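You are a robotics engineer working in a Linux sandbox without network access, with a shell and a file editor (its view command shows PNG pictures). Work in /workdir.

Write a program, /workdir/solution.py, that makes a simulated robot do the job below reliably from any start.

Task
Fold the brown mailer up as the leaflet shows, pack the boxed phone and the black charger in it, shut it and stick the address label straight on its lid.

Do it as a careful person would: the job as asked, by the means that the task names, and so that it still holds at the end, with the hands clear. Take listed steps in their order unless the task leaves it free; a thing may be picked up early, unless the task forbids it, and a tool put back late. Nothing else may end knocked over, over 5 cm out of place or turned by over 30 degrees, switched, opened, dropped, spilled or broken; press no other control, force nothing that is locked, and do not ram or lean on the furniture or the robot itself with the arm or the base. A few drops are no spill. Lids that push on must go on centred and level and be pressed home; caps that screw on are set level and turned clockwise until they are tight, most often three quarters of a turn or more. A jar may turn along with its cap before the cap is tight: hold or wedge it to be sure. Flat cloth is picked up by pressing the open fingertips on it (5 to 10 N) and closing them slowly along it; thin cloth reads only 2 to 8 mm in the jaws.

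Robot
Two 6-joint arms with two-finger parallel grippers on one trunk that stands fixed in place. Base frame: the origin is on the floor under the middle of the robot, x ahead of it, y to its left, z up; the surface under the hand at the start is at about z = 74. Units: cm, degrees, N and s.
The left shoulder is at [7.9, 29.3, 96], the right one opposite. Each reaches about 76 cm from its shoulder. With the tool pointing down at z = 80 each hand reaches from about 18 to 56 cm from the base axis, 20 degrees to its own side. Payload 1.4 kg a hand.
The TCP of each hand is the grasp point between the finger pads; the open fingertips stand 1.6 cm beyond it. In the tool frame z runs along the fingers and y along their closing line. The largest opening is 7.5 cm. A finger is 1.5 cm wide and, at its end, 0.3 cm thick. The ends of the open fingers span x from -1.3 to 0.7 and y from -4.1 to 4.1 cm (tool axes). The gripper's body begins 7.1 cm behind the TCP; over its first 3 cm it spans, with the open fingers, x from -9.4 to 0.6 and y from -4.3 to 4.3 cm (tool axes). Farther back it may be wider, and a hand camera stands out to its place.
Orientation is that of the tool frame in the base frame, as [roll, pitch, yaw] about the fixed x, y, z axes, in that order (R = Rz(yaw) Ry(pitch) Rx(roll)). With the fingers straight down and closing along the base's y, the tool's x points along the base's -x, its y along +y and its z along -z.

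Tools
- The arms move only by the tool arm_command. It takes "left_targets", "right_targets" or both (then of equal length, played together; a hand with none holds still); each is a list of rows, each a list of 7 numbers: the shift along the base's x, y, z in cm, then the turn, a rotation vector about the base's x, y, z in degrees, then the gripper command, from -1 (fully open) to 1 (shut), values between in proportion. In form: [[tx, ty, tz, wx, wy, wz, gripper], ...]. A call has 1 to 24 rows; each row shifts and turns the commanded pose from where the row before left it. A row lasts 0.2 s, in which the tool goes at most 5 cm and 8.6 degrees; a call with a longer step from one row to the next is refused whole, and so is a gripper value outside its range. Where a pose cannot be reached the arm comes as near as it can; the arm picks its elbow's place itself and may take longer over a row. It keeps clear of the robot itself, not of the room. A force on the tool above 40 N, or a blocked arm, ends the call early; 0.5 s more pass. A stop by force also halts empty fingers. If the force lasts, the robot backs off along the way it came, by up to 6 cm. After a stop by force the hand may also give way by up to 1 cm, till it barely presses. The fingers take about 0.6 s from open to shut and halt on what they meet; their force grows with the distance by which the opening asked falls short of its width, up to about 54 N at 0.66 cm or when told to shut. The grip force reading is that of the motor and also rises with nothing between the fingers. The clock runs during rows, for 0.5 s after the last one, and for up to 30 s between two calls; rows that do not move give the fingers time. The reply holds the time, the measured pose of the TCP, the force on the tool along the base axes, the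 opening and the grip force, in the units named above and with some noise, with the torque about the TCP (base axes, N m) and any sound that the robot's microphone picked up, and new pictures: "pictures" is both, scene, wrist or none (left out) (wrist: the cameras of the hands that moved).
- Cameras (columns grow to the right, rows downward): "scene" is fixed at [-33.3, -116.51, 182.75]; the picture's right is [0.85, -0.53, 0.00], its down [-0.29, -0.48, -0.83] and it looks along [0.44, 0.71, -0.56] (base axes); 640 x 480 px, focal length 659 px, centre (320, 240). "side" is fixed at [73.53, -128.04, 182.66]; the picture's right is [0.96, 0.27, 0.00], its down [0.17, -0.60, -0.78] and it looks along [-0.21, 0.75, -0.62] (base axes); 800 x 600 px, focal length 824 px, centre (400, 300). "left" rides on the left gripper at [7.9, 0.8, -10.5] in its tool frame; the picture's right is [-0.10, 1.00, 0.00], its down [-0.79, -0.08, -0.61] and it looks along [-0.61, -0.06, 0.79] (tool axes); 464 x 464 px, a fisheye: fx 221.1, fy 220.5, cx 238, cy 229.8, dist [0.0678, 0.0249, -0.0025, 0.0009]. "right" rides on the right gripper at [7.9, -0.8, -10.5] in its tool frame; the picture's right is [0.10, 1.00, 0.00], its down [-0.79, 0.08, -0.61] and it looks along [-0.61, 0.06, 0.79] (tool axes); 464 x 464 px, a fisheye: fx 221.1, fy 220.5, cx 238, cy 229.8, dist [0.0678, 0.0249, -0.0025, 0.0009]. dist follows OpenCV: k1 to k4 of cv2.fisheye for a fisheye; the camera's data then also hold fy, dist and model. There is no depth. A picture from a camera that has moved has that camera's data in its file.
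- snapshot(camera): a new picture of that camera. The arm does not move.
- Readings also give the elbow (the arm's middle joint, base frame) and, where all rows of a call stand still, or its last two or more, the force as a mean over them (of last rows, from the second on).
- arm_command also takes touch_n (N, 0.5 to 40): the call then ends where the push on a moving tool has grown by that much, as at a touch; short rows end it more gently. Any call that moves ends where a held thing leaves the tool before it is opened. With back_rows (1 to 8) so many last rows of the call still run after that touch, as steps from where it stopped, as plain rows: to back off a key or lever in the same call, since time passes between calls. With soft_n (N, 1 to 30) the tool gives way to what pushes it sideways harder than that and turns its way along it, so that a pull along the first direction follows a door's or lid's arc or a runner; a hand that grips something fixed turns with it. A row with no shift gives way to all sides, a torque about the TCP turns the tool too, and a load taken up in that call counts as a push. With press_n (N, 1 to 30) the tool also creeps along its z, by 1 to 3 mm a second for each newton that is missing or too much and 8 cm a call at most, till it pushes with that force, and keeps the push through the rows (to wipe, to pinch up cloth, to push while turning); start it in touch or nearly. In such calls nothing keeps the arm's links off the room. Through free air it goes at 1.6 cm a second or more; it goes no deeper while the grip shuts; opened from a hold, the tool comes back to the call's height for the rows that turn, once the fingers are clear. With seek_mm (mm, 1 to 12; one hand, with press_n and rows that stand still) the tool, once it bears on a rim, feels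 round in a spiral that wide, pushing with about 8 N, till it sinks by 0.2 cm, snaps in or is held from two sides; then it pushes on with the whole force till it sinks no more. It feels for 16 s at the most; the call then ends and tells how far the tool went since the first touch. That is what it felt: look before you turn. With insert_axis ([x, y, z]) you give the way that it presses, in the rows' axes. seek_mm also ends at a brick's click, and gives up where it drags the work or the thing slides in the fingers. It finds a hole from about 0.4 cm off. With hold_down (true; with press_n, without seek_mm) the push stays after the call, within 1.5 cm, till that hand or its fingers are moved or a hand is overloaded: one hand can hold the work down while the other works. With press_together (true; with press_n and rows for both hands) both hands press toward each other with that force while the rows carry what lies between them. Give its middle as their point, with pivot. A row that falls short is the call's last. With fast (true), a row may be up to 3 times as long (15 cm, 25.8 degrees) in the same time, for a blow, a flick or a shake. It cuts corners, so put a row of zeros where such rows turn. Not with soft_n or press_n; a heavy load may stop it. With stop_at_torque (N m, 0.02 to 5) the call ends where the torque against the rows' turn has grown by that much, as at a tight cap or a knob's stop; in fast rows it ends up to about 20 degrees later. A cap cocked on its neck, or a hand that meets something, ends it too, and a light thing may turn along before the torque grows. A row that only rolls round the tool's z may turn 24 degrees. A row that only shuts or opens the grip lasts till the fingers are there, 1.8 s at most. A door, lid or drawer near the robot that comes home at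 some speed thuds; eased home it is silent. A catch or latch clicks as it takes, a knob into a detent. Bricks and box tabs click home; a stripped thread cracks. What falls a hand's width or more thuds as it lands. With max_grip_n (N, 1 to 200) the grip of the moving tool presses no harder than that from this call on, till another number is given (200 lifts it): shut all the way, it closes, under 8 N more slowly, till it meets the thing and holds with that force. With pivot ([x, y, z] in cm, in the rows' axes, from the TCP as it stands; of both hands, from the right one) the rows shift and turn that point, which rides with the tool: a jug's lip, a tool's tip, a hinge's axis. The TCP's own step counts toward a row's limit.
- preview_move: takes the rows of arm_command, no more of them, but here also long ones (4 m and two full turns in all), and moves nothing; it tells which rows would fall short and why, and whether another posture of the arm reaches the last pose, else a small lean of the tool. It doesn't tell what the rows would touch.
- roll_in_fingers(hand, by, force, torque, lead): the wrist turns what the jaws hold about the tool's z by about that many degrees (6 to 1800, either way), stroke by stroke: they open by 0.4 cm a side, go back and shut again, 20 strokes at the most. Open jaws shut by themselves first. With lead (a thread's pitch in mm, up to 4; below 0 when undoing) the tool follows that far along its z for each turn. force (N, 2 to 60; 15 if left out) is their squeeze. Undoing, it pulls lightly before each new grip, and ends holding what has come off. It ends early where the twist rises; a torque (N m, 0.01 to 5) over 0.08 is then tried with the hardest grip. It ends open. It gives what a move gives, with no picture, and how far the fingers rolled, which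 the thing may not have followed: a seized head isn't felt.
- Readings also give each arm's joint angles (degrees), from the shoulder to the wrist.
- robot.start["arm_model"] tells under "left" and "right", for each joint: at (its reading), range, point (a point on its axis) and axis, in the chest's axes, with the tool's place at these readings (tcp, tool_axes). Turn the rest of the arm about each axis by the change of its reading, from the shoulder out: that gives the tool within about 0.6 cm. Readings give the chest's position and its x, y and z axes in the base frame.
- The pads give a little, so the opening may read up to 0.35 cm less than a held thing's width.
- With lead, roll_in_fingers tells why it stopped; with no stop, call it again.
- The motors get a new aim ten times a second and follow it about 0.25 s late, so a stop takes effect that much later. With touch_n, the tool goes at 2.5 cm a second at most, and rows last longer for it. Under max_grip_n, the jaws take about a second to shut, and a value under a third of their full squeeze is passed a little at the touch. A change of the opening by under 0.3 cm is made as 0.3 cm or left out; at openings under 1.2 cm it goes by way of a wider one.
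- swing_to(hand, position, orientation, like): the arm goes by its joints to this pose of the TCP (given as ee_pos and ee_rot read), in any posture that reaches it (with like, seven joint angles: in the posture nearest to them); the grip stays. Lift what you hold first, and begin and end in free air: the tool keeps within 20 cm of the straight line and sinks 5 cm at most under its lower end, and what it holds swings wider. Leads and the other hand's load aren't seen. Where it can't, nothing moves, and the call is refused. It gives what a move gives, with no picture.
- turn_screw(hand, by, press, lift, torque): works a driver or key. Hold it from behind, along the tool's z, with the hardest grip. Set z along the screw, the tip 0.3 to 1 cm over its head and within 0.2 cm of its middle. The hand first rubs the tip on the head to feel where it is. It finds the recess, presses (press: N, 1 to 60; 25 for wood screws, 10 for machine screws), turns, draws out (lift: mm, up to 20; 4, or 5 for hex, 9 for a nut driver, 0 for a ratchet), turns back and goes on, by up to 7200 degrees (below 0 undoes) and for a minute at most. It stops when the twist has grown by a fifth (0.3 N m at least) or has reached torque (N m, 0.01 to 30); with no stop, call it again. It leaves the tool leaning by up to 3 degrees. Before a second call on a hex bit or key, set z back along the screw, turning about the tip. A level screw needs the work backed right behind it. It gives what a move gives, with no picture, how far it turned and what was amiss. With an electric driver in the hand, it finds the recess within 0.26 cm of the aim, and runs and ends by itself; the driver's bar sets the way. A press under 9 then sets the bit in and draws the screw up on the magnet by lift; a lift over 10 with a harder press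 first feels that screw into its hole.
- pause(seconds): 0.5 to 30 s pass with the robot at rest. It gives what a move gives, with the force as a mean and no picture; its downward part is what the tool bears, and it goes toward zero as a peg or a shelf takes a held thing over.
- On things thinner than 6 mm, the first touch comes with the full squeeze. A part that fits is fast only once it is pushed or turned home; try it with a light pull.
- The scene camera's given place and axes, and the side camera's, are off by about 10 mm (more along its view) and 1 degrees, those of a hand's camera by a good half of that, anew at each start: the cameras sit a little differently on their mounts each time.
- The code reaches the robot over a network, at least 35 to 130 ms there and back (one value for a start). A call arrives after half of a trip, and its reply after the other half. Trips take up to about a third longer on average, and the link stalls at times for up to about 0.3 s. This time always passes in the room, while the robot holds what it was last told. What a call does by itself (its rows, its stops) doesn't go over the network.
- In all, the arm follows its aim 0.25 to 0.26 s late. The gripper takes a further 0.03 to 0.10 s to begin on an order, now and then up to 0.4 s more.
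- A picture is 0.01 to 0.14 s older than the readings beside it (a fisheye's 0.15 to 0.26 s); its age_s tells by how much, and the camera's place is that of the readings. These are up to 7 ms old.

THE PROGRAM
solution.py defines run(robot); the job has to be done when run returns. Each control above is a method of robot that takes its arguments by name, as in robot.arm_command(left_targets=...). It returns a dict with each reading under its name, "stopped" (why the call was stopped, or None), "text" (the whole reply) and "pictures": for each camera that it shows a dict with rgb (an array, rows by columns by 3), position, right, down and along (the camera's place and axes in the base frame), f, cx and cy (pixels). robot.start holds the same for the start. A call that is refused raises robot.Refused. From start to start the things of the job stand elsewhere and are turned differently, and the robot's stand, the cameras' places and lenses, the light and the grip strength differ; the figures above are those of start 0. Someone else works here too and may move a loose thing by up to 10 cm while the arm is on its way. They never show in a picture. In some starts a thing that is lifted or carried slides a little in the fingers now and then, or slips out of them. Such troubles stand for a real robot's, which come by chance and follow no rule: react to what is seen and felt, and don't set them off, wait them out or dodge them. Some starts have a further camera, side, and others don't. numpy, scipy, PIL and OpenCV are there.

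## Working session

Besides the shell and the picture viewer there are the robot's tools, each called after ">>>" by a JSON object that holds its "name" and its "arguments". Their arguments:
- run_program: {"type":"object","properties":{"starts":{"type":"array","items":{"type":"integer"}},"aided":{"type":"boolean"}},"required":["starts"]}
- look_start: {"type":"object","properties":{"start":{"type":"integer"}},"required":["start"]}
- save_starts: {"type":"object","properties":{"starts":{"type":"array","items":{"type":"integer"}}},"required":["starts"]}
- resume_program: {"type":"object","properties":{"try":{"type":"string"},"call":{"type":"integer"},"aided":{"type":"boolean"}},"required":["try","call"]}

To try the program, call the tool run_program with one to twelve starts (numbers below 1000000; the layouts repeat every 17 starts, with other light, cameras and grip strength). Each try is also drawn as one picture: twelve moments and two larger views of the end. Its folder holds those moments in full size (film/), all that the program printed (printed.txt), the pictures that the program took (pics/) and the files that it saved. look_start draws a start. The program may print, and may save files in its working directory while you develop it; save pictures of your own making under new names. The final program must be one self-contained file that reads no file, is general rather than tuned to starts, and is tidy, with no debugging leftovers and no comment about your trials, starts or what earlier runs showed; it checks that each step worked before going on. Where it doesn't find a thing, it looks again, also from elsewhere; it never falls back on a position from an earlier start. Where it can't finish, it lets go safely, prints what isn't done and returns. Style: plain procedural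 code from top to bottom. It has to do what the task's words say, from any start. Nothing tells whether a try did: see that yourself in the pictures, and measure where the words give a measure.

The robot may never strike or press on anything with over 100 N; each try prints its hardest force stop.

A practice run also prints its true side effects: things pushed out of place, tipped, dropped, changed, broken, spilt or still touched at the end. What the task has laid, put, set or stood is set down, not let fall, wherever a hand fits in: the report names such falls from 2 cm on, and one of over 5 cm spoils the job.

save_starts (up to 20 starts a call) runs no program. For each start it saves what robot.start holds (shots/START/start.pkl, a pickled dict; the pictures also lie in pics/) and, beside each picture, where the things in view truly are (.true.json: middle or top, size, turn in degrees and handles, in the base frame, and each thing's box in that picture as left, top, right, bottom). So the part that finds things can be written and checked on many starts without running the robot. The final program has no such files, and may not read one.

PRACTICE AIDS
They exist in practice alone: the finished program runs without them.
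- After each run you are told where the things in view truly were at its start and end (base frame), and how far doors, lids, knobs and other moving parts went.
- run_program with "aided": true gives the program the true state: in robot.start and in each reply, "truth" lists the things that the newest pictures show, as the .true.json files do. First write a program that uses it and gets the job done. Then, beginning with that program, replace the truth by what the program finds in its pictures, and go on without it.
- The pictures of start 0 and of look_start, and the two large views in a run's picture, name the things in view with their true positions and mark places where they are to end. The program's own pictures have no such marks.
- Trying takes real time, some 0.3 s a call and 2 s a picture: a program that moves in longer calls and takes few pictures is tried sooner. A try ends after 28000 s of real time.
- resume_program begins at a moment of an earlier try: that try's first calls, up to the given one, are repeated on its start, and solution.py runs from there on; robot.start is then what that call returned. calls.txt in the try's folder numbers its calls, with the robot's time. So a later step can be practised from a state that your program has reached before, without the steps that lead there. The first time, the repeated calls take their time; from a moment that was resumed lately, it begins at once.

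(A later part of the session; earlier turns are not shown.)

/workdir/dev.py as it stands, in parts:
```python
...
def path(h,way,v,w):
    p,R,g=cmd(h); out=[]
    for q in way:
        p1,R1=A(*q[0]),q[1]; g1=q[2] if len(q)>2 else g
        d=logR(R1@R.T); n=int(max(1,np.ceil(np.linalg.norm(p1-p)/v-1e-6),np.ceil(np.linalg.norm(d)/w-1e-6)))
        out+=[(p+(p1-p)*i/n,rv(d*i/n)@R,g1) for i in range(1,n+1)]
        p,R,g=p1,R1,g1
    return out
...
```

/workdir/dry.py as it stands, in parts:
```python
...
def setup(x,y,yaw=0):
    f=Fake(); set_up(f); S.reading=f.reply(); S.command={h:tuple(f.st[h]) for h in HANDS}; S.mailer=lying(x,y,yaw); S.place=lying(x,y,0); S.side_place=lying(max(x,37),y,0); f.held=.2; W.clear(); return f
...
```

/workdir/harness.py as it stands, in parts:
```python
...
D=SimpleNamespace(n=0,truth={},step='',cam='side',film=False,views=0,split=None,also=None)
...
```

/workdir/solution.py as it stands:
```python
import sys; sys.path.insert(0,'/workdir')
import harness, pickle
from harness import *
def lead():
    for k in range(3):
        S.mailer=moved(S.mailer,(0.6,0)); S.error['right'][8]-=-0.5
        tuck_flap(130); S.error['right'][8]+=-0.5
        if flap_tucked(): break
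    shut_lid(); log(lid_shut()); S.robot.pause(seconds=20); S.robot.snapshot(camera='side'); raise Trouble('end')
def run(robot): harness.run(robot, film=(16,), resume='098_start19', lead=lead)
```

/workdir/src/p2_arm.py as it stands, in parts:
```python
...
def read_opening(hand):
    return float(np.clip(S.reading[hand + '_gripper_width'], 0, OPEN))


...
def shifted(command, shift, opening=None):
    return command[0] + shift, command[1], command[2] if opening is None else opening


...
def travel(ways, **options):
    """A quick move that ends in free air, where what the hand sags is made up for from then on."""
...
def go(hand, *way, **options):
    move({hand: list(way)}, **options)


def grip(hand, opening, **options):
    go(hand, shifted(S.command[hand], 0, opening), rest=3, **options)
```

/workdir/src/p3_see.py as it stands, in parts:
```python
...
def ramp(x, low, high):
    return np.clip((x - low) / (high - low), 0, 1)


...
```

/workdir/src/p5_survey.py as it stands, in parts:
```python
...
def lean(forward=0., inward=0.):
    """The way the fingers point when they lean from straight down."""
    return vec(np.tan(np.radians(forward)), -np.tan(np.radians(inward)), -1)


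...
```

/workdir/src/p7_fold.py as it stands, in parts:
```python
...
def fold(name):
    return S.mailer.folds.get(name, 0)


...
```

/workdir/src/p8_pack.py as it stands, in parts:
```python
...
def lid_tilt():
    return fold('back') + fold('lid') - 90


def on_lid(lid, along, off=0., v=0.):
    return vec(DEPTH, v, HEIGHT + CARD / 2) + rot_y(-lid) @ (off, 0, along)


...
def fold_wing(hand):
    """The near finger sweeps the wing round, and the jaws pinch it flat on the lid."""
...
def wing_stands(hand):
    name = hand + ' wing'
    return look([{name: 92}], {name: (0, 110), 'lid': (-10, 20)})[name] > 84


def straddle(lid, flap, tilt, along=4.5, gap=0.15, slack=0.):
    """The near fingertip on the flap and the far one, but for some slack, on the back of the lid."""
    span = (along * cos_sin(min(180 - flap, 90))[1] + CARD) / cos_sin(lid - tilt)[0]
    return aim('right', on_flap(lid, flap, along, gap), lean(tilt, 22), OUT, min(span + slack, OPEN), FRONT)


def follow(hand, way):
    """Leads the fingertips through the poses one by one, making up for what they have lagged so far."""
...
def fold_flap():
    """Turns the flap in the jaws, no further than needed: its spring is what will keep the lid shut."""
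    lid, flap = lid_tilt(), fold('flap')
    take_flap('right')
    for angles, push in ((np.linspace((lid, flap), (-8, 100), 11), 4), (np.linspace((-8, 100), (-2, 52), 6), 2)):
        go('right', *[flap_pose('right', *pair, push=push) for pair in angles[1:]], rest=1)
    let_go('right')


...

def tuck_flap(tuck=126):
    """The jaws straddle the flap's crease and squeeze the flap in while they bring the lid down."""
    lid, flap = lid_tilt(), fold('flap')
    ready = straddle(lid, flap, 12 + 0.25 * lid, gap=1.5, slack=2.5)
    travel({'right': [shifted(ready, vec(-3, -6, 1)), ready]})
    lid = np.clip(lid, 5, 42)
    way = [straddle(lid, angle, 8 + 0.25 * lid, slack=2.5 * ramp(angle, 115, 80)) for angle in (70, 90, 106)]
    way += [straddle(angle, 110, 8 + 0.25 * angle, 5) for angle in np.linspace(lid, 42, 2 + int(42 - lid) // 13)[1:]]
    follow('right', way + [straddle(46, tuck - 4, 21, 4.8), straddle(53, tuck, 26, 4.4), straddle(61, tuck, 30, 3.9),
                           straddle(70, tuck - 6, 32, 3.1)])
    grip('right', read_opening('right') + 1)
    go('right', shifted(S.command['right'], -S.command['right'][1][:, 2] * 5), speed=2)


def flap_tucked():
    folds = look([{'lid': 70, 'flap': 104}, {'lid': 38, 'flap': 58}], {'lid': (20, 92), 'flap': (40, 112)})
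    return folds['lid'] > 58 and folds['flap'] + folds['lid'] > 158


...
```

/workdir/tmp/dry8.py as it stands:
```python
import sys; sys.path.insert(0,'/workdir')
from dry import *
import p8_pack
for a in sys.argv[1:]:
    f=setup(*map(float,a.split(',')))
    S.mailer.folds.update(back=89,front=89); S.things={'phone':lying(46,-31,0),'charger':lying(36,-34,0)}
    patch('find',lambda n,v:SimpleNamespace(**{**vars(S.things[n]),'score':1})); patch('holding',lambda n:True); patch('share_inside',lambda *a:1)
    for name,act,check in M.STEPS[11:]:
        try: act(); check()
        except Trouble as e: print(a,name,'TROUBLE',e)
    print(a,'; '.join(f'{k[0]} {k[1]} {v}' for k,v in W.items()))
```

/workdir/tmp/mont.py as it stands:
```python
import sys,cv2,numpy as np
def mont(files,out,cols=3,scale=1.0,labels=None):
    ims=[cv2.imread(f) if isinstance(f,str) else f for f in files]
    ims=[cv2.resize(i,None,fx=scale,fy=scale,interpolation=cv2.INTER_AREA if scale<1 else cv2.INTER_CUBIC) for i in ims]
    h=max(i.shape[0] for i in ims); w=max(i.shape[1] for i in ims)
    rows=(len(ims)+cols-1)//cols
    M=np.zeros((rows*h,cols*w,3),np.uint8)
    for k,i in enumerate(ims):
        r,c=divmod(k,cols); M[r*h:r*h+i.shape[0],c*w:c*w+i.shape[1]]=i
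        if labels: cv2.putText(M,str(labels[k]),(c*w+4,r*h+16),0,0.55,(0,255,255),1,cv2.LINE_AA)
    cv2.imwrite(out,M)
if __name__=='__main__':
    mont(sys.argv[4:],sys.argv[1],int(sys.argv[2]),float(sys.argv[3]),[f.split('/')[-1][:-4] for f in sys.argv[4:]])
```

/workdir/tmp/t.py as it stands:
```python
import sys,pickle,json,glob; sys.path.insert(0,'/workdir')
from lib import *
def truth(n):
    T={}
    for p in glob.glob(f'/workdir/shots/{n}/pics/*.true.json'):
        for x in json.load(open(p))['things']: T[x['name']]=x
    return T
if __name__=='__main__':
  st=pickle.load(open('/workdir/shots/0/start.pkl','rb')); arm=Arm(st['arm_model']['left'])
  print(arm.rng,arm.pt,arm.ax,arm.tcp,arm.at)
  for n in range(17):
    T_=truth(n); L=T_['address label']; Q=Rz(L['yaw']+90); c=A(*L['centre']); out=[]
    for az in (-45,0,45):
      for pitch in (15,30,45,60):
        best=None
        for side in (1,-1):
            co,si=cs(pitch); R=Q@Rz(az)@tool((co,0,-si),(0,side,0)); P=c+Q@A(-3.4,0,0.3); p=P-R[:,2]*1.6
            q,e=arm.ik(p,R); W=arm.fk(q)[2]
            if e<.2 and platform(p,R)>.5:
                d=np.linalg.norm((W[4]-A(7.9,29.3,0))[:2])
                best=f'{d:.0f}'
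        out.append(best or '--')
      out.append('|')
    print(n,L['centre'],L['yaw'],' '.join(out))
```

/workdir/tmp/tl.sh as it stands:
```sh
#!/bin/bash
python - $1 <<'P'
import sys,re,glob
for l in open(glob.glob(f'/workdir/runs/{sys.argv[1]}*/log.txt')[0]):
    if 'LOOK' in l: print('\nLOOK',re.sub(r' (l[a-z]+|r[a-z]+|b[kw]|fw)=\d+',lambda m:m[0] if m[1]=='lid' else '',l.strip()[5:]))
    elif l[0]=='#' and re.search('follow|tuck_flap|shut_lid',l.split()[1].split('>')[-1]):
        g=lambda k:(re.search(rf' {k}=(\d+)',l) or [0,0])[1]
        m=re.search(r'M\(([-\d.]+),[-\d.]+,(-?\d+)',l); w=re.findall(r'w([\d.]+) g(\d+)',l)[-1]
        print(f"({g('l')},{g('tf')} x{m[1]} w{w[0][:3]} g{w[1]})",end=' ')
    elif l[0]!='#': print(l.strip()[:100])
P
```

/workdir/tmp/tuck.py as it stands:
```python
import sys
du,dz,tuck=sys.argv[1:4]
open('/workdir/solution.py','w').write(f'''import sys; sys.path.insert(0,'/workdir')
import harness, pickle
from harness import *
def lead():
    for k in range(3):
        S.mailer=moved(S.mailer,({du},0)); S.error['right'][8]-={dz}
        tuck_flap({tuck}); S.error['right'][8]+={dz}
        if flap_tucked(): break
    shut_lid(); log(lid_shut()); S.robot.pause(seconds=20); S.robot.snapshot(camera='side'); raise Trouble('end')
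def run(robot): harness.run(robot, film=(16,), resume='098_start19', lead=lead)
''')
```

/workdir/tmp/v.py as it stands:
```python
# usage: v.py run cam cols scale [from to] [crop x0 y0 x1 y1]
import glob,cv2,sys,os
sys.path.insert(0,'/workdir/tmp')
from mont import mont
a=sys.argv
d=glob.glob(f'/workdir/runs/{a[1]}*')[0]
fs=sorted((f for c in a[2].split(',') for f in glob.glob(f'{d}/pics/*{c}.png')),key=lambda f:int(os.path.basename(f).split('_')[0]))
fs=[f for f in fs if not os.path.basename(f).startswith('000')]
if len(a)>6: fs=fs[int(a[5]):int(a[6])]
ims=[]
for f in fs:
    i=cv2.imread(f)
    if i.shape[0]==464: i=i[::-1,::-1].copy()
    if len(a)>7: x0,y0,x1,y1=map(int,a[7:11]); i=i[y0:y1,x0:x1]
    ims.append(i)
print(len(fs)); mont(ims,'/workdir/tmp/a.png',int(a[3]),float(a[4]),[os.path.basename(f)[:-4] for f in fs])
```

>>> {"name": "resume_program", "arguments": {"try": "098_start19", "call": 614, "aided": true}}

```text
start 19: the program ran to its end; ended at 831 s after 39 calls; force stops 0; side effects: parcel lid is still touched; parcel flap is still touched; picture: runs/105_start19/film.png
truly, at the start (base frame, cm): brown mailer middle [29.8, 4.7, 74.1], turned -93.0 degrees; boxed phone middle [43.1, -32.0, 74.8], turned 93.0 degrees; brown mailer inside top [30.2, 4.7, 74.3], turned -93.0 degrees; black charger middle [24.7, -30.6, 75.0], turned 38.0 degrees; address label middle [39.6, 27.2, 81.5], turned -55.0 degrees; brown mailer right inner wall middle [28.8, -15.5, 74.1], turned to 0.0 degrees (shut 90.0, open 0.0); brown mailer right wall top middle [29.0, -12.0, 74.1], turned to 0.0 degrees (shut 90.0, open 0.0); brown mailer right back ear middle [37.7, -7.6, 74.1], turned to 0.0 degrees (shut 90.0, open 0.0); brown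 mailer front wall middle [21.1, 5.1, 74.1], turned to 0.0 degrees (shut 90.0, open 0.0); brown mailer right outer wall middle [29.2, -8.4, 74.1], turned to -0.0 degrees (shut 90.0, open 0.0); brown mailer right lid wing middle [46.4, -7.2, 74.1], turned to 0.0 degrees (shut 90.0, open 0.0); brown mailer left front ear middle [21.8, 17.0, 74.1], turned to -0.0 degrees (shut 90.0, open 0.0); brown mailer left outer wall middle [30.4, 17.8, 74.1], turned to -0.0 degrees (shut 90.0, open 0.0); brown mailer back wall middle [38.4, 4.3, 74.1], turned to -0.0 degrees (shut 90.0, open 0.0); brown mailer right front ear middle [20.7, -6.8, 74.1], turned to -0.0 degrees (shut 90.0, open 0.0); brown mailer left wall top middle [30.5, 21.4, 74.1], turned to 0.0 degrees (shut 90.0, open 0.0)
truly, at the end (base frame, cm): brown mailer middle [34.8, -18.3, 78.8], turned 178.0 degrees; boxed phone middle [35.2, -18.9, 79.9], turned -1.0 degrees; brown mailer inside top [34.8, -18.7, 79.0], turned 178.0 degrees; black charger middle [36.2, -18.0, 81.5], turned -5.0 degrees; address label middle [39.6, 27.2, 81.5], turned -55.0 degrees; brown mailer tuck flap middle [38.5, -21.8, 97.7], turned to 59.8 degrees (shut 90.0, open 0.0); brown mailer lid middle [37.1, -23.6, 91.0], turned to -12.1 degrees (shut 90.0, open 0.0); brown mailer right lid wing middle [28.8, -20.9, 92.9], turned to 92.7 degrees (shut 90.0, open 0.0); brown mailer left lid wing middle [45.9, -21.5, 89.4], turned to 86.5 degrees (shut 90.0, open 0.0); brown mailer back wall middle [35.4, -23.3, 82.7], turned to 88.9 degrees (shut 90.0, open 0.0); brown mailer right wall top middle [26.8, -17.2, 87.1], turned to 80.2 degrees (shut 90.0, open 0.0); brown mailer left wall top middle [45.5, -17.9, 83.3], turned to 81.2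 degrees (shut 90.0, open 0.0); brown mailer right back ear middle [26.1, -20.6, 84.2], turned to 89.5 degrees (shut 90.0, open 0.0); brown mailer right inner wall middle [26.5, -17.6, 84.0], turned to 99.1 degrees (shut 90.0, open 0.0); brown mailer right outer wall middle [25.8, -17.6, 84.0], turned to 89.6 degrees (shut 90.0, open 0.0); brown mailer front wall middle [35.5, -12.5, 81.3], turned to 89.6 degrees (shut 90.0, open 0.0)
truly, parts that move: brown mailer right inner wall turns from 90 (shut) to 0 (open) degrees: 0 at the start, 0 to 99.2 on the way, 99.1 at the end; brown mailer right wall top turns from 90 (shut) to 0 (open) degrees: 0 at the start, 0 to 80.2 on the way, 80.2 at the end; brown mailer right back ear turns from 90 (shut) to 0 (open) degrees: 0 at the start, 0 to 89.5 on the way, 89.5 at the end; brown mailer front wall turns from 90 (shut) to 0 (open) degrees: 0 at the start, 0 to 89.6 on the way, 89.6 at the end; brown mailer right outer wall turns from 90 (shut) to 0 (open) degrees: -0 at the start, -0 to 89.7 on the way, 89.6 at the end; brown mailer right lid wing turns from 90 (shut) to 0 (open) degrees: 0 at the start, 0 to 92.8 on the way, 92.7 at the end; brown mailer left front ear turns from 90 (shut) to 0 (open) degrees: -0 at the start, -0 to -0 on the way, -0 at the end; brown mailer left outer wall turns from 90 (shut) to 0 (open) degrees: -0 at the start, -0 to 89.6 on the way, 89.6 at the end
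TROUBLE  the mailer was not found
end  M(34.8,-18.3,268,t14) bw=89 fw=90 l=-12 lbe=90 lfe=90 liw=98 llw=86 low=90 lwt=81 rbe=90 rfe=90 riw=99 rlw=93 row=90 rwt=80 tf=60
```

```bash
cd /workdir; tmp/tl.sh 105
```

```text
resumed 16 0.0
(0,46 x37.9 w7.4 g0) (8,65 x37.9 w7.4 g0) (10,85 x37.9 w6.6 g0) (11,112 x37.9 w5.2 g0) (13,123 x37.9 w4.9 g0) (14,125 x37.9 w5.1 g54) (20,86 x37.8 w5.7 g29) (19,92 x37.9 w5.7 g57) (22,94 x38.1 w5.7 g58) (30,90 x38.2 w5.7 g57) (37,86 x38.2 w5.7 g58) (43,69 x38.2 w6.7 g2) (31,68 x33.3 w6.7 g1) TROUBLE the mailer was not found run:97|lead:8|flap_tucked:137|look:91|look:70
```

```bash
cd /workdir
python - <<'E'
p='/workdir/src/p8_pack.py'; s=open(p).read()
s=s.replace("def straddle(lid, flap, tilt, along=4.5,","def straddle(lid, flap, tilt, along=4.2,")
a=s.index("    way += [straddle(angle, 110, 8"); b=s.index("    grip('right', read_opening('right') + 1)")
s=s[:a]+'''    way += [straddle(angle, 113, 8 + 0.25 * angle) for angle in np.linspace(lid, 42, 2 + int(42 - lid) // 10)[1:]]
    follow('right', way + [straddle(48, tuck - 2, 21), straddle(55, tuck, 25), straddle(63, tuck, 28, 3.8),
                           straddle(70, tuck - 8, 30, 3.2), straddle(75, tuck - 14, 30, 2.7)])
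'''+s[b:]
open(p,'w').write(s)
p='/workdir/tmp/tuck.py'; s=open(p).read()
s=s.replace("def lead():\n","def lead():\n    D.film=False; fold_wing('left'); wing_stands('left'); D.film=True\n")
open(p,'w').write(s)
E
python tmp/tuck.py 0.5 -0.4 128
```

```text
(no output)
```

>>> {"name": "resume_program", "arguments": {"try": "098_start19", "call": 614, "aided": true}}

```text
start 19: the program ran to its end; ended at 872 s after 91 calls; force stops 0; side effects: none; picture: runs/106_start19/film.png
truly, at the start (base frame, cm): brown mailer middle [29.8, 4.7, 74.1], turned -93.0 degrees; boxed phone middle [43.1, -32.0, 74.8], turned 93.0 degrees; brown mailer inside top [30.2, 4.7, 74.3], turned -93.0 degrees; black charger middle [24.7, -30.6, 75.0], turned 38.0 degrees; address label middle [39.6, 27.2, 81.5], turned -55.0 degrees; brown mailer right inner wall middle [28.8, -15.5, 74.1], turned to 0.0 degrees (shut 90.0, open 0.0); brown mailer right wall top middle [29.0, -12.0, 74.1], turned to 0.0 degrees (shut 90.0, open 0.0); brown mailer right back ear middle [37.7, -7.6, 74.1], turned to 0.0 degrees (shut 90.0, open 0.0); brown mailer front wall middle [21.1, 5.1, 74.1], turned to 0.0 degrees (shut 90.0, open 0.0); brown mailer right outer wall middle [29.2, -8.4, 74.1], turned to -0.0 degrees (shut 90.0, open 0.0); brown mailer right lid wing middle [46.4, -7.2, 74.1], turned to 0.0 degrees (shut 90.0, open 0.0); brown mailer left front ear middle [21.8, 17.0, 74.1], turned to -0.0 degrees (shut 90.0, open 0.0); brown mailer left outer wall middle [30.4, 17.8, 74.1], turned to -0.0 degrees (shut 90.0, open 0.0); brown mailer back wall middle [38.4, 4.3, 74.1], turned to -0.0 degrees (shut 90.0, open 0.0); brown mailer right front ear middle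 [20.7, -6.8, 74.1], turned to -0.0 degrees (shut 90.0, open 0.0); brown mailer left wall top middle [30.5, 21.4, 74.1], turned to 0.0 degrees (shut 90.0, open 0.0)
truly, at the end (base frame, cm): address label middle [39.6, 27.2, 81.5], turned -55.0 degrees; brown mailer right wall top middle [38.2, -13.6, 80.7], turned to 80.4 degrees (shut 90.0, open 0.0); brown mailer left wall top middle [40.1, 5.3, 80.7], turned to 81.3 degrees (shut 90.0, open 0.0); brown mailer right outer wall middle [38.2, -14.0, 77.4], turned to 89.7 degrees (shut 90.0, open 0.0); brown mailer right lid wing middle [38.4, -12.7, 78.0], turned to 92.6 degrees (shut 90.0, open 0.0); brown mailer right inner wall middle [38.2, -13.3, 77.6], turned to 98.9 degrees (shut 90.0, open 0.0); brown mailer left lid wing middle [40.2, 4.4, 78.0], turned to 92.9 degrees (shut 90.0, open 0.0); brown mailer left outer wall middle [40.2, 5.6, 77.4], turned to 89.6 degrees (shut 90.0, open 0.0); brown mailer left inner wall middle [40.1, 4.9, 77.6], turned to 98.0 degrees (shut 90.0, open 0.0); brown mailer lid middle [39.2, -4.2, 80.4], turned to 91.3 degrees (shut 90.0, open 0.0); brown mailer front wall middle [33.7, -3.6, 77.4], turned to 89.2 degrees (shut 90.0, open 0.0); brown mailer tuck flap middle [34.0, -3.6, 77.3], turned to 88.3 degrees (shut 90.0, open 0.0); label feeder middle [42.6, 29.3, 77.7], turned -55.0 degrees; brown mailer back wall middle [44.5, -4.7, 77.4], turned to 91.2 degrees (shut 90.0, open 0.0); leaflet middle [71.9, 3.4, 87.3], turned -87.0 degrees
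truly, parts that move: brown mailer right inner wall turns from 90 (shut) to 0 (open) degrees: 0 at the start, 0 to 99.2 on the way, 98.9 at the end; brown mailer right wall top turns from 90 (shut) to 0 (open) degrees: 0 at the start, 0 to 80.4 on the way, 80.4 at the end; brown mailer right back ear turns from 90 (shut) to 0 (open) degrees: 0 at the start, 0 to 0 on the way, 0 at the end; brown mailer front wall turns from 90 (shut) to 0 (open) degrees: 0 at the start, 0 to 89.6 on the way, 89.2 at the end; brown mailer right outer wall turns from 90 (shut) to 0 (open) degrees: -0 at the start, -0 to 89.7 on the way, 89.7 at the end; brown mailer right lid wing turns from 90 (shut) to 0 (open) degrees: 0 at the start, 0 to 92.8 on the way, 92.6 at the end; brown mailer left front ear turns from 90 (shut) to 0 (open) degrees: -0 at the start, -0 to -0 on the way, -0 at the end; brown mailer left outer wall turns from 90 (shut) to 0 (open) degrees: -0 at the start, -0 to 89.6 on the way, 89.6 at the end
TROUBLE  end
end  M(39.2,-4.2,-6,t0) bw=91 fw=89 l=91 lbe=90 lfe=90 liw=98 llw=93 low=90 lwt=81 rbe=90 rfe=90 riw=99 rlw=93 row=90 rwt=80 tf=88
```

```bash
cd /workdir; tmp/tl.sh 106; tail -1 runs/106*/printed.txt
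```

```text
resumed 16 0.0

LOOK 38.6,-3.3,-3 z-0.1 m0.64 2s flap=45 | T M(38.2,-3.4,-4,t0) tf=46
(0,46 x38.2 w7.0 g0) (8,62 x38.2 w7.0 g0) (12,83 x38.2 w6.2 g0) (12,103 x38.2 w4.9 g0) (14,122 x38.2 w4.1 g0) (16,128 x38.2 w4.1 g0) (22,128 x38.2 w4.2 g1) (32,127 x38.2 w4.3 g3) (38,134 x38.2 w4.0 g1) (50,131 x38.2 w4.0 g3) (61,128 x38.2 w4.0 g3) (66,126 x38.2 w4.0 g4) (68,128 x38.3 w3.7 g2) (65,118 x38.5 w4.7 g0) (49,85 x37.9 w4.7 g0) 
LOOK 38.1,-3.8,-3 z0.1 m0.63 2s flap=78 lid=38 | T M(37.9,-3.9,-4,t0) l=36 tf=77
(36,77 x37.9 w7.2 g0) (36,77 x37.9 w7.2 g0) (39,87 x37.9 w6.5 g1) (43,100 x38.2 w5.2 g0) (47,104 x38.8 w4.5 g0) (54,108 x40.0 w4.1 g1) (63,108 x40.1 w4.1 g1) (68,110 x40.1 w3.9 g3) (73,107 x39.5 w3.9 g4) (76,103 x39.2 w3.9 g2) (73,102 x39.2 w4.9 g0) (72,103 x39.2 w4.9 g0) 
LOOK 39.3,-4.1,-6 z0.0 m0.66 2s flap=101 lid=74 | T M(39.2,-4.2,-6,t0) l=72 tf=103
(72,103 x39.2 w0.0 g45) (91,88 x39.2 w0.0 g45) (91,88 x39.2 w0.0 g46) 
LOOK 39.2,-4.0,-5 z0.0 m0.66 1s flap=86 lid=91 | T M(39.2,-4.2,-6,t0) l=91 tf=88
True
TROUBLE end run:97|lead:10
end  M(39.2,-4.2,-6,t0) bw=91 fw=89 l=91 lbe=90 lfe=90 liw=98 llw=93 low=90 lwt=81 rbe=90 rfe=90 riw=99 rlw=93 row=90 rwt=80 tf=88
```

```bash
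cd /workdir
python - <<'E'
p='/workdir/src/p8_pack.py'; s=open(p).read()
a=s.index("def tuck_flap("); b=s.index("def flap_tucked")
s=s[:a]+'''def tuck_flap():
    """The jaws straddle the flap's crease and squeeze the flap in while they bring the lid down.
    The far finger then holds the lid while the flap is let out against the front wall."""
    def holding_lid(angle, opening):
        return aim('right', on_lid(angle, 6, 0.3), lean(15, 22), OUT, opening, BACK)

    lid, flap = lid_tilt(), fold('flap')
    ready = straddle(lid, flap, 12 + 0.25 * lid, gap=1.5, slack=2.5)
    travel({'right': [shifted(ready, vec(-3, -6, 1)), ready]})
    lid = np.clip(lid, 5, 42)
    way = [straddle(lid, angle, 8 + 0.25 * lid, slack=2.5 * ramp(angle, 115, 80)) for angle in (70, 90, 106)]
    way += [straddle(angle, 117, 8 + 0.25 * angle) for angle in np.linspace(lid, 42, 2 + int(42 - lid) // 10)[1:]]
    way += [straddle(48, 124, 21), straddle(55, 126, 25), straddle(63, 126, 28, 3.8), straddle(71, 118, 28, 3.1)]
    follow('right', way + [holding_lid(77, 5.5), holding_lid(82, 7)])
    go('right', holding_lid(70, 7), holding_lid(45, 7), speed=1)


'''+s[b:]
s=s.replace("(np.linspace((lid, flap), (-8, 100), 11), 4), (np.linspace((-8, 100), (-2, 52), 6), 2)","(np.linspace((lid, flap), (-10, 94), 11), 4), (np.linspace((-10, 94), (-2, 50), 6), 2)")
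open(p,'w').write(s)
E
python tmp/dry8.py 38,-3 36,-10 42,3 36,3 42,-11 | grep -v '^phone\|^charger'
python - <<'E'
import sys; sys.path.insert(0,'/workdir'); sys.path.insert(0,'/workdir/tmp')
from dry import *
f=setup(38,0)
for h in HANDS: print(S.arm[h].limits, S.arm[h].zero, S.arm[h].points, S.arm[h].axes, S.arm[h].tcp,sep='\n')
from t import truth
for n in range(17):
    T=truth(n); L=T['address label']; F=T.get('label feeder',{})
    print(n,L['centre'],L['yaw']+90,F.get('centre'))
print(L); print(F); print(T.keys())
E
```

```text
38,-3 flap_pose:57 r lean 2.1
36,-10 flap_pose:57 r lean 5.4
42,3 
36,3 
42,-11 fold_wing:82 r rowreach 33.1; fold_wing:86 l rowreach 9.4; look:62 l rowreach 9.4; look:64 l rowreach 2.4; flap_pose:57 r lean 2.6
[[-147.  -87.    3.  -87.    3. -117.]
 [ 172.  117.  174.   87.  177.  117.]]
[21.18 20.72 85.51 73.82 89.59 21.13]
[[  5.98  30.02  91.93]
 [  7.84  29.3   96.02]
 [ 16.55  25.92 120.71]
 [ 40.05  16.82 119.63]
 [ 43.73  15.39 112.23]
 [ 40.03  16.8  108.7 ]]
[[ 0.    0.   -1.  ]
 [ 0.36  0.93  0.  ]
 [ 0.36  0.93  0.  ]
 [ 0.36  0.93  0.  ]
 [ 0.93 -0.36 -0.  ]
 [ 0.    0.01  1.  ]]
[35.59 16.72 95.61]
[[-147.  -87.    3.  -87.    3. -117.]
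 [ 172.  117.  174.   87.  177.  117.]]
[30.23 14.14 94.15 71.62 89.6  29.95]
[[  5.98 -29.98  91.93]
 [  7.71 -28.97  96.02]
 [ 13.28 -25.73 121.62]
 [ 35.   -13.07 119.63]
 [ 38.43 -11.07 112.23]
 [ 35.01 -13.04 108.7 ]]
[[ 0.    0.    1.  ]
 [-0.5   0.86  0.  ]
 [-0.5   0.86  0.  ]
 [-0.5   0.86  0.  ]
 [-0.86 -0.5  -0.  ]
 [-0.    0.01 -1.  ]]
[ 30.58 -12.97  95.61]
0 [35.1, 44.9, 81.5] -8.0 None
1 [57.8, 30.5, 81.5] 38.0 None
2 [39.6, 27.2, 81.5] 35.0 None
3 [50.4, 32.7, 81.5] 24.0 None
4 [46.2, 37.6, 81.5] 17.0 None
5 [37.4, 39.1, 81.5] 10.0 None
6 [44.1, 31.4, 81.5] 14.0 None
7 [35.3, 43.9, 81.5] 35.0 None
8 [57.0, 34.0, 81.5] -34.0 [60.1, 32.0, 77.7]
9 [48.0, 37.7, 81.5] -29.0 None
10 [31.9, 34.0, 81.5] 31.0 None
11 [57.2, 43.9, 81.5] 18.0 None
12 [40.1, 47.1, 81.5] -8.0 None
13 [50.2, 29.7, 81.5] 14.0 None
14 [36.5, 49.3, 81.5] -7.0 None
15 [44.2, 27.0, 81.5] 10.0 None
16 [36.1, 35.8, 81.5] -6.0 [39.8, 35.5, 77.7]
{'name': 'address label', 'centre': [36.1, 35.8, 81.5], 'size': [9.6, 9.2, 0.0], 'yaw': -96.0, 'tilt': 0, 'foot_top_z': [81.4, 81.6], 'box': [124, 178, 206, 235]}
{'name': 'label feeder', 'centre': [39.8, 35.5, 77.7], 'size': [12.0, 11.8, 7.5], 'yaw': -96.0, 'tilt': 0, 'foot_top_z': [74.0, 81.5], 'box': [127, 174, 218, 255]}
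dict_keys(['brown mailer', 'boxed phone', 'brown mailer inside', 'black charger', 'address label', 'brown mailer right inner wall', 'brown mailer right wall top', 'label feeder', 'brown mailer right outer wall', 'brown mailer right back ear', 'brown mailer right front ear', 'brown mailer right lid wing', 'brown mailer back wall', 'brown mailer front wall', 'brown mailer lid', 'brown mailer left front ear'])
```

```bash
cd /workdir; for r in 075 076 077 078 079; do echo "== $r"; cut -c1-170 runs/${r}_start0/printed.txt | head -24; done; cat runs/076_start0/solution.py; python tmp/v.py 078 right,side 4 0.95
```

```text
== 075
resumed 446.2 446.1
a F [ 4.  1. -8.] [-0.1  0.  -0.3] [35.4, 44.9, 82.5] -98.0 [81.4, 83.7] [38.7, 44.4, 77.7] 0 0.03 None
15s F [ 2.  1. -8.] [ 0.1  0.  -0. ] [35.4, 44.9, 82.6] -98.0 [81.4, 83.7] [38.7, 44.4, 77.7] 0 0.03 None
(-12, 0, 0) F [-0. -2.  0.] [ 0.   0.1 -0. ] [35.1, 44.8, 83.3] -95.0 [80.9, 85.7] [38.7, 44.4, 77.7] 0 0.0 None
== 076
resumed 446.2 446.1
-4 F [-6. -1.  1.] [-0.5 -0.2 -0.5] [0. 1. 0.] [35.4, 44.9, 82.5] -98.0 [81.4, 83.5] [38.7, 44.4, 77.7] 0 0.03 None
-8 F [-2. -3.  2.] [-0.4 -0.1 -0.3] [1. 1. 0.] [35.5, 45.1, 82.6] -96.0 [81.3, 83.9] [38.7, 44.4, 77.7] 0 0.03 None
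-12 F [ 0. -1.  0.] [ 0. -0. -0.] [1. 0. 0.] [35.9, 44.9, 82.9] -96.0 [81.5, 84.4] [38.7, 44.4, 77.7] 0 0.03 None
up F [ 0.  0. -2.] [ 0.  -0.2 -0.2] [-1.  0.  0.] [36.0, 45.1, 89.0] -95.0 [87.8, 90.3] [38.7, 44.4, 77.7] 0 0.03 None
#327  [side] 
== 077
resumed 451.2 451.0
#326  [side] 
   L [36.0, 45.1, 89.0] -95.0 10 [87.8, 90.3] feeder [38.7, 44.4, 77.7]
#328  [left] 
   L [36.0, 45.1, 89.0] -95.0 10 [87.8, 90.3] feeder [38.7, 44.4, 77.7]
#330  [left] 
   L [36.0, 45.1, 89.0] -95.0 10 [87.8, 90.3] feeder [38.7, 44.4, 77.7]
#332  [left] 
   L [36.0, 45.1, 89.1] -95.0 10 [87.8, 90.3] feeder [38.7, 44.4, 77.7]
#334  [left] 
   L [37.9, 5.6, 88.3] -122.0 9 [87.2, 89.4] feeder [38.7, 44.4, 77.7]
#336  [left] 
   L [37.8, 5.7, 86.0] -122.0 10 [84.8, 87.2] feeder [38.7, 44.4, 77.7]
#338  [left] 
   L [37.8, 5.7, 84.9] -122.0 11 [83.7, 86.2] feeder [38.7, 44.4, 77.7]
#340  [left] 
   L [37.8, 5.7, 84.0] -122.0 11 [82.8, 85.2] feeder [38.7, 44.4, 77.7]
#342  [left] 
   L [37.8, 5.7, 83.0] -122.0 11 [81.7, 84.2] feeder [38.7, 44.4, 77.7]
#344  [left] 
   L [37.8, 5.7, 82.2] -122.0 12 [80.9, 83.4] feeder [38.7, 44.4, 77.7]
#346  [left] 
   L [37.8, 5.7, 81.7] -122.0 11 [80.4, 82.9] feeder [38.7, 44.4, 77.7]
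#348  [left] 
== 078
resumed 470.9 470.8
#347  [right] 
   L [37.8, 5.7, 81.6] -122.0 11 [80.4, 82.9] feeder [38.7, 44.4, 77.7]
#348 pin r lag [1.08 1.42 2.99] [ 5. -2.  0.] F [-3. -2.  7.] w 0.0 
#349  [right] 
   L [37.9, 5.7, 81.7] -123.0 7 [80.6, 82.9] feeder [38.7, 44.4, 77.7]
#351  [right] 
   L [37.7, 5.8, 81.3] -122.0 2 [80.4, 82.2] feeder [38.7, 44.4, 77.7]
#352 back l lag [ 0.04  0.04 -0.16] [ 1.  1. -0.] F [ 1. -1. -2.] w 1.51 
#353  [right] 
   L [37.5, 5.8, 80.8] -122.0 2 [80.4, 81.2] feeder [38.7, 44.4, 77.7]
#354 back l lag [ 0.03 -0.02 -0.06] [ 1.  0. -0.] F [ 1. -1. -1.] w 1.51 
#355  [right] 
   L [37.5, 5.8, 80.8] -122.0 2 [80.4, 81.1] feeder [38.7, 44.4, 77.7]
#356 back l lag [ 0.05  0.02 -0.16] [ 1.  0. -0.] F [ 1. -0. -1.] w 1.51 
#357  [right] 
   L [37.5, 5.8, 80.7] -122.0 2 [80.4, 81.1] feeder [38.7, 44.4, 77.7]
ODD left hand out of reach,  row 2 (row 2: the arm would meet the robot's body; short by 0.4 cm and 0.0 degrees) approached as far as the arm can
Traceback (most recent call last):
  File "solution.py", line 12, in run
== 079
resumed 484.2 484.1
#359  [right] 
   L [37.5, 5.8, 80.7] -122.0 3 [80.4, 81.1] feeder [38.7, 44.4, 77.7]
#361  [right] 
   L [37.5, 5.8, 80.7] -122.0 3 [80.4, 81.1] feeder [38.7, 44.4, 77.7]
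#363 p r lag [1.83 2.08 3.75] [ 5. -5. -0.] F [-2. -2. 10.] w 0.0 
#365  [right] 
   L [37.5, 5.8, 80.7] -122.0 3 [80.4, 81.1] feeder [38.7, 44.4, 77.7]
#367 p r lag [1.82 2.24 3.5 ] [ 6. -4.  0.] F [-2. -2. 11.] w 0.0 
#369  [right] 
   L [37.5, 5.8, 80.7] -122.0 3 [80.4, 81.1] feeder [38.7, 44.4, 77.7]
#371 p r lag [1.83 2.06 3.18] [ 5. -5.  0.] F [-2. -2. 10.] w 0.0 
#373  [right] 
   L [37.5, 5.8, 80.7] -122.0 3 [80.4, 81.1] feeder [38.7, 44.4, 77.7]
#375 p r lag [1.73 2.12 3.89] [ 6. -4. -0.] F [ 0. -2. 12.] w 0.0 
#377  [right] 
   L [37.5, 5.8, 80.7] -122.0 3 [80.4, 81.1] feeder [38.7, 44.4, 77.7]
#379 p r lag [1.74 1.76 3.6 ] [ 4. -5. -0.] F [-1. -0. 12.] w 0.0 
#381  [right] 
   L [37.5, 5.8, 80.7] -122.0 3 [80.4, 81.1] feeder [38.7, 44.4, 77.7]
#383 p r lag [1.76 2.   4.31] [ 5. -5. -0.] F [-2. -3. 10.] w 0.0 
#385  [right] 
   L [37.5, 5.8, 80.7] -122.0 3 [80.4, 81.1] feeder [38.7, 44.4, 77.7]
#386 wipe r lag [1.01 2.57 1.43] [ 5. -3.  1.] F [1. 5. 3.] w 0.0 
import sys; sys.path.insert(0,'/workdir')
from steps import *
def run(robot):
    init(robot); h='left'; c=A(35.1,44.9,81.5); Q=Rz(-8)
    def P(p,dz=0,du=0,w=0,t=(0,0,0)):
        R=rv(Q@A(*t))@Q@Ry(p)@Rz(15)@tool((1,0,0),(0,-1,0)); co,n=cs(p); return c+Q@A(-1.53-1.5*co+du,-2,1.5*n+dz)-R[:,2]*1.6,R,G(w)
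    def state(say):
        r=s.last; take(robot.snapshot(camera=h)); t=s.v['truth']['address label']; f=s.v['truth']['label feeder']
        print(say,'F',A(*r[h+'_contact_force']).round(0),(meas(h)[0]-cmd(h)[0]).round(1),logR(meas(h)[1]@cmd(h)[1].T).round(0),t['centre'],t['yaw'],t['foot_top_z'],f['centre'],f['tilt'],r[h+'_gripper_width'],r.get('heard'))
        return t['foot_top_z'][1]>84.3 or t['foot_top_z'][0]>82
    for t in (-4,-8,-12,-16,-20,-25):
        go(h,P(38,.8,.1,t=(t,0,0)),hold=1)
        if state(str(t)): break
    go(h,P(38,7,.3),hold=1,v=2); state('up'); snap('side')
6
```

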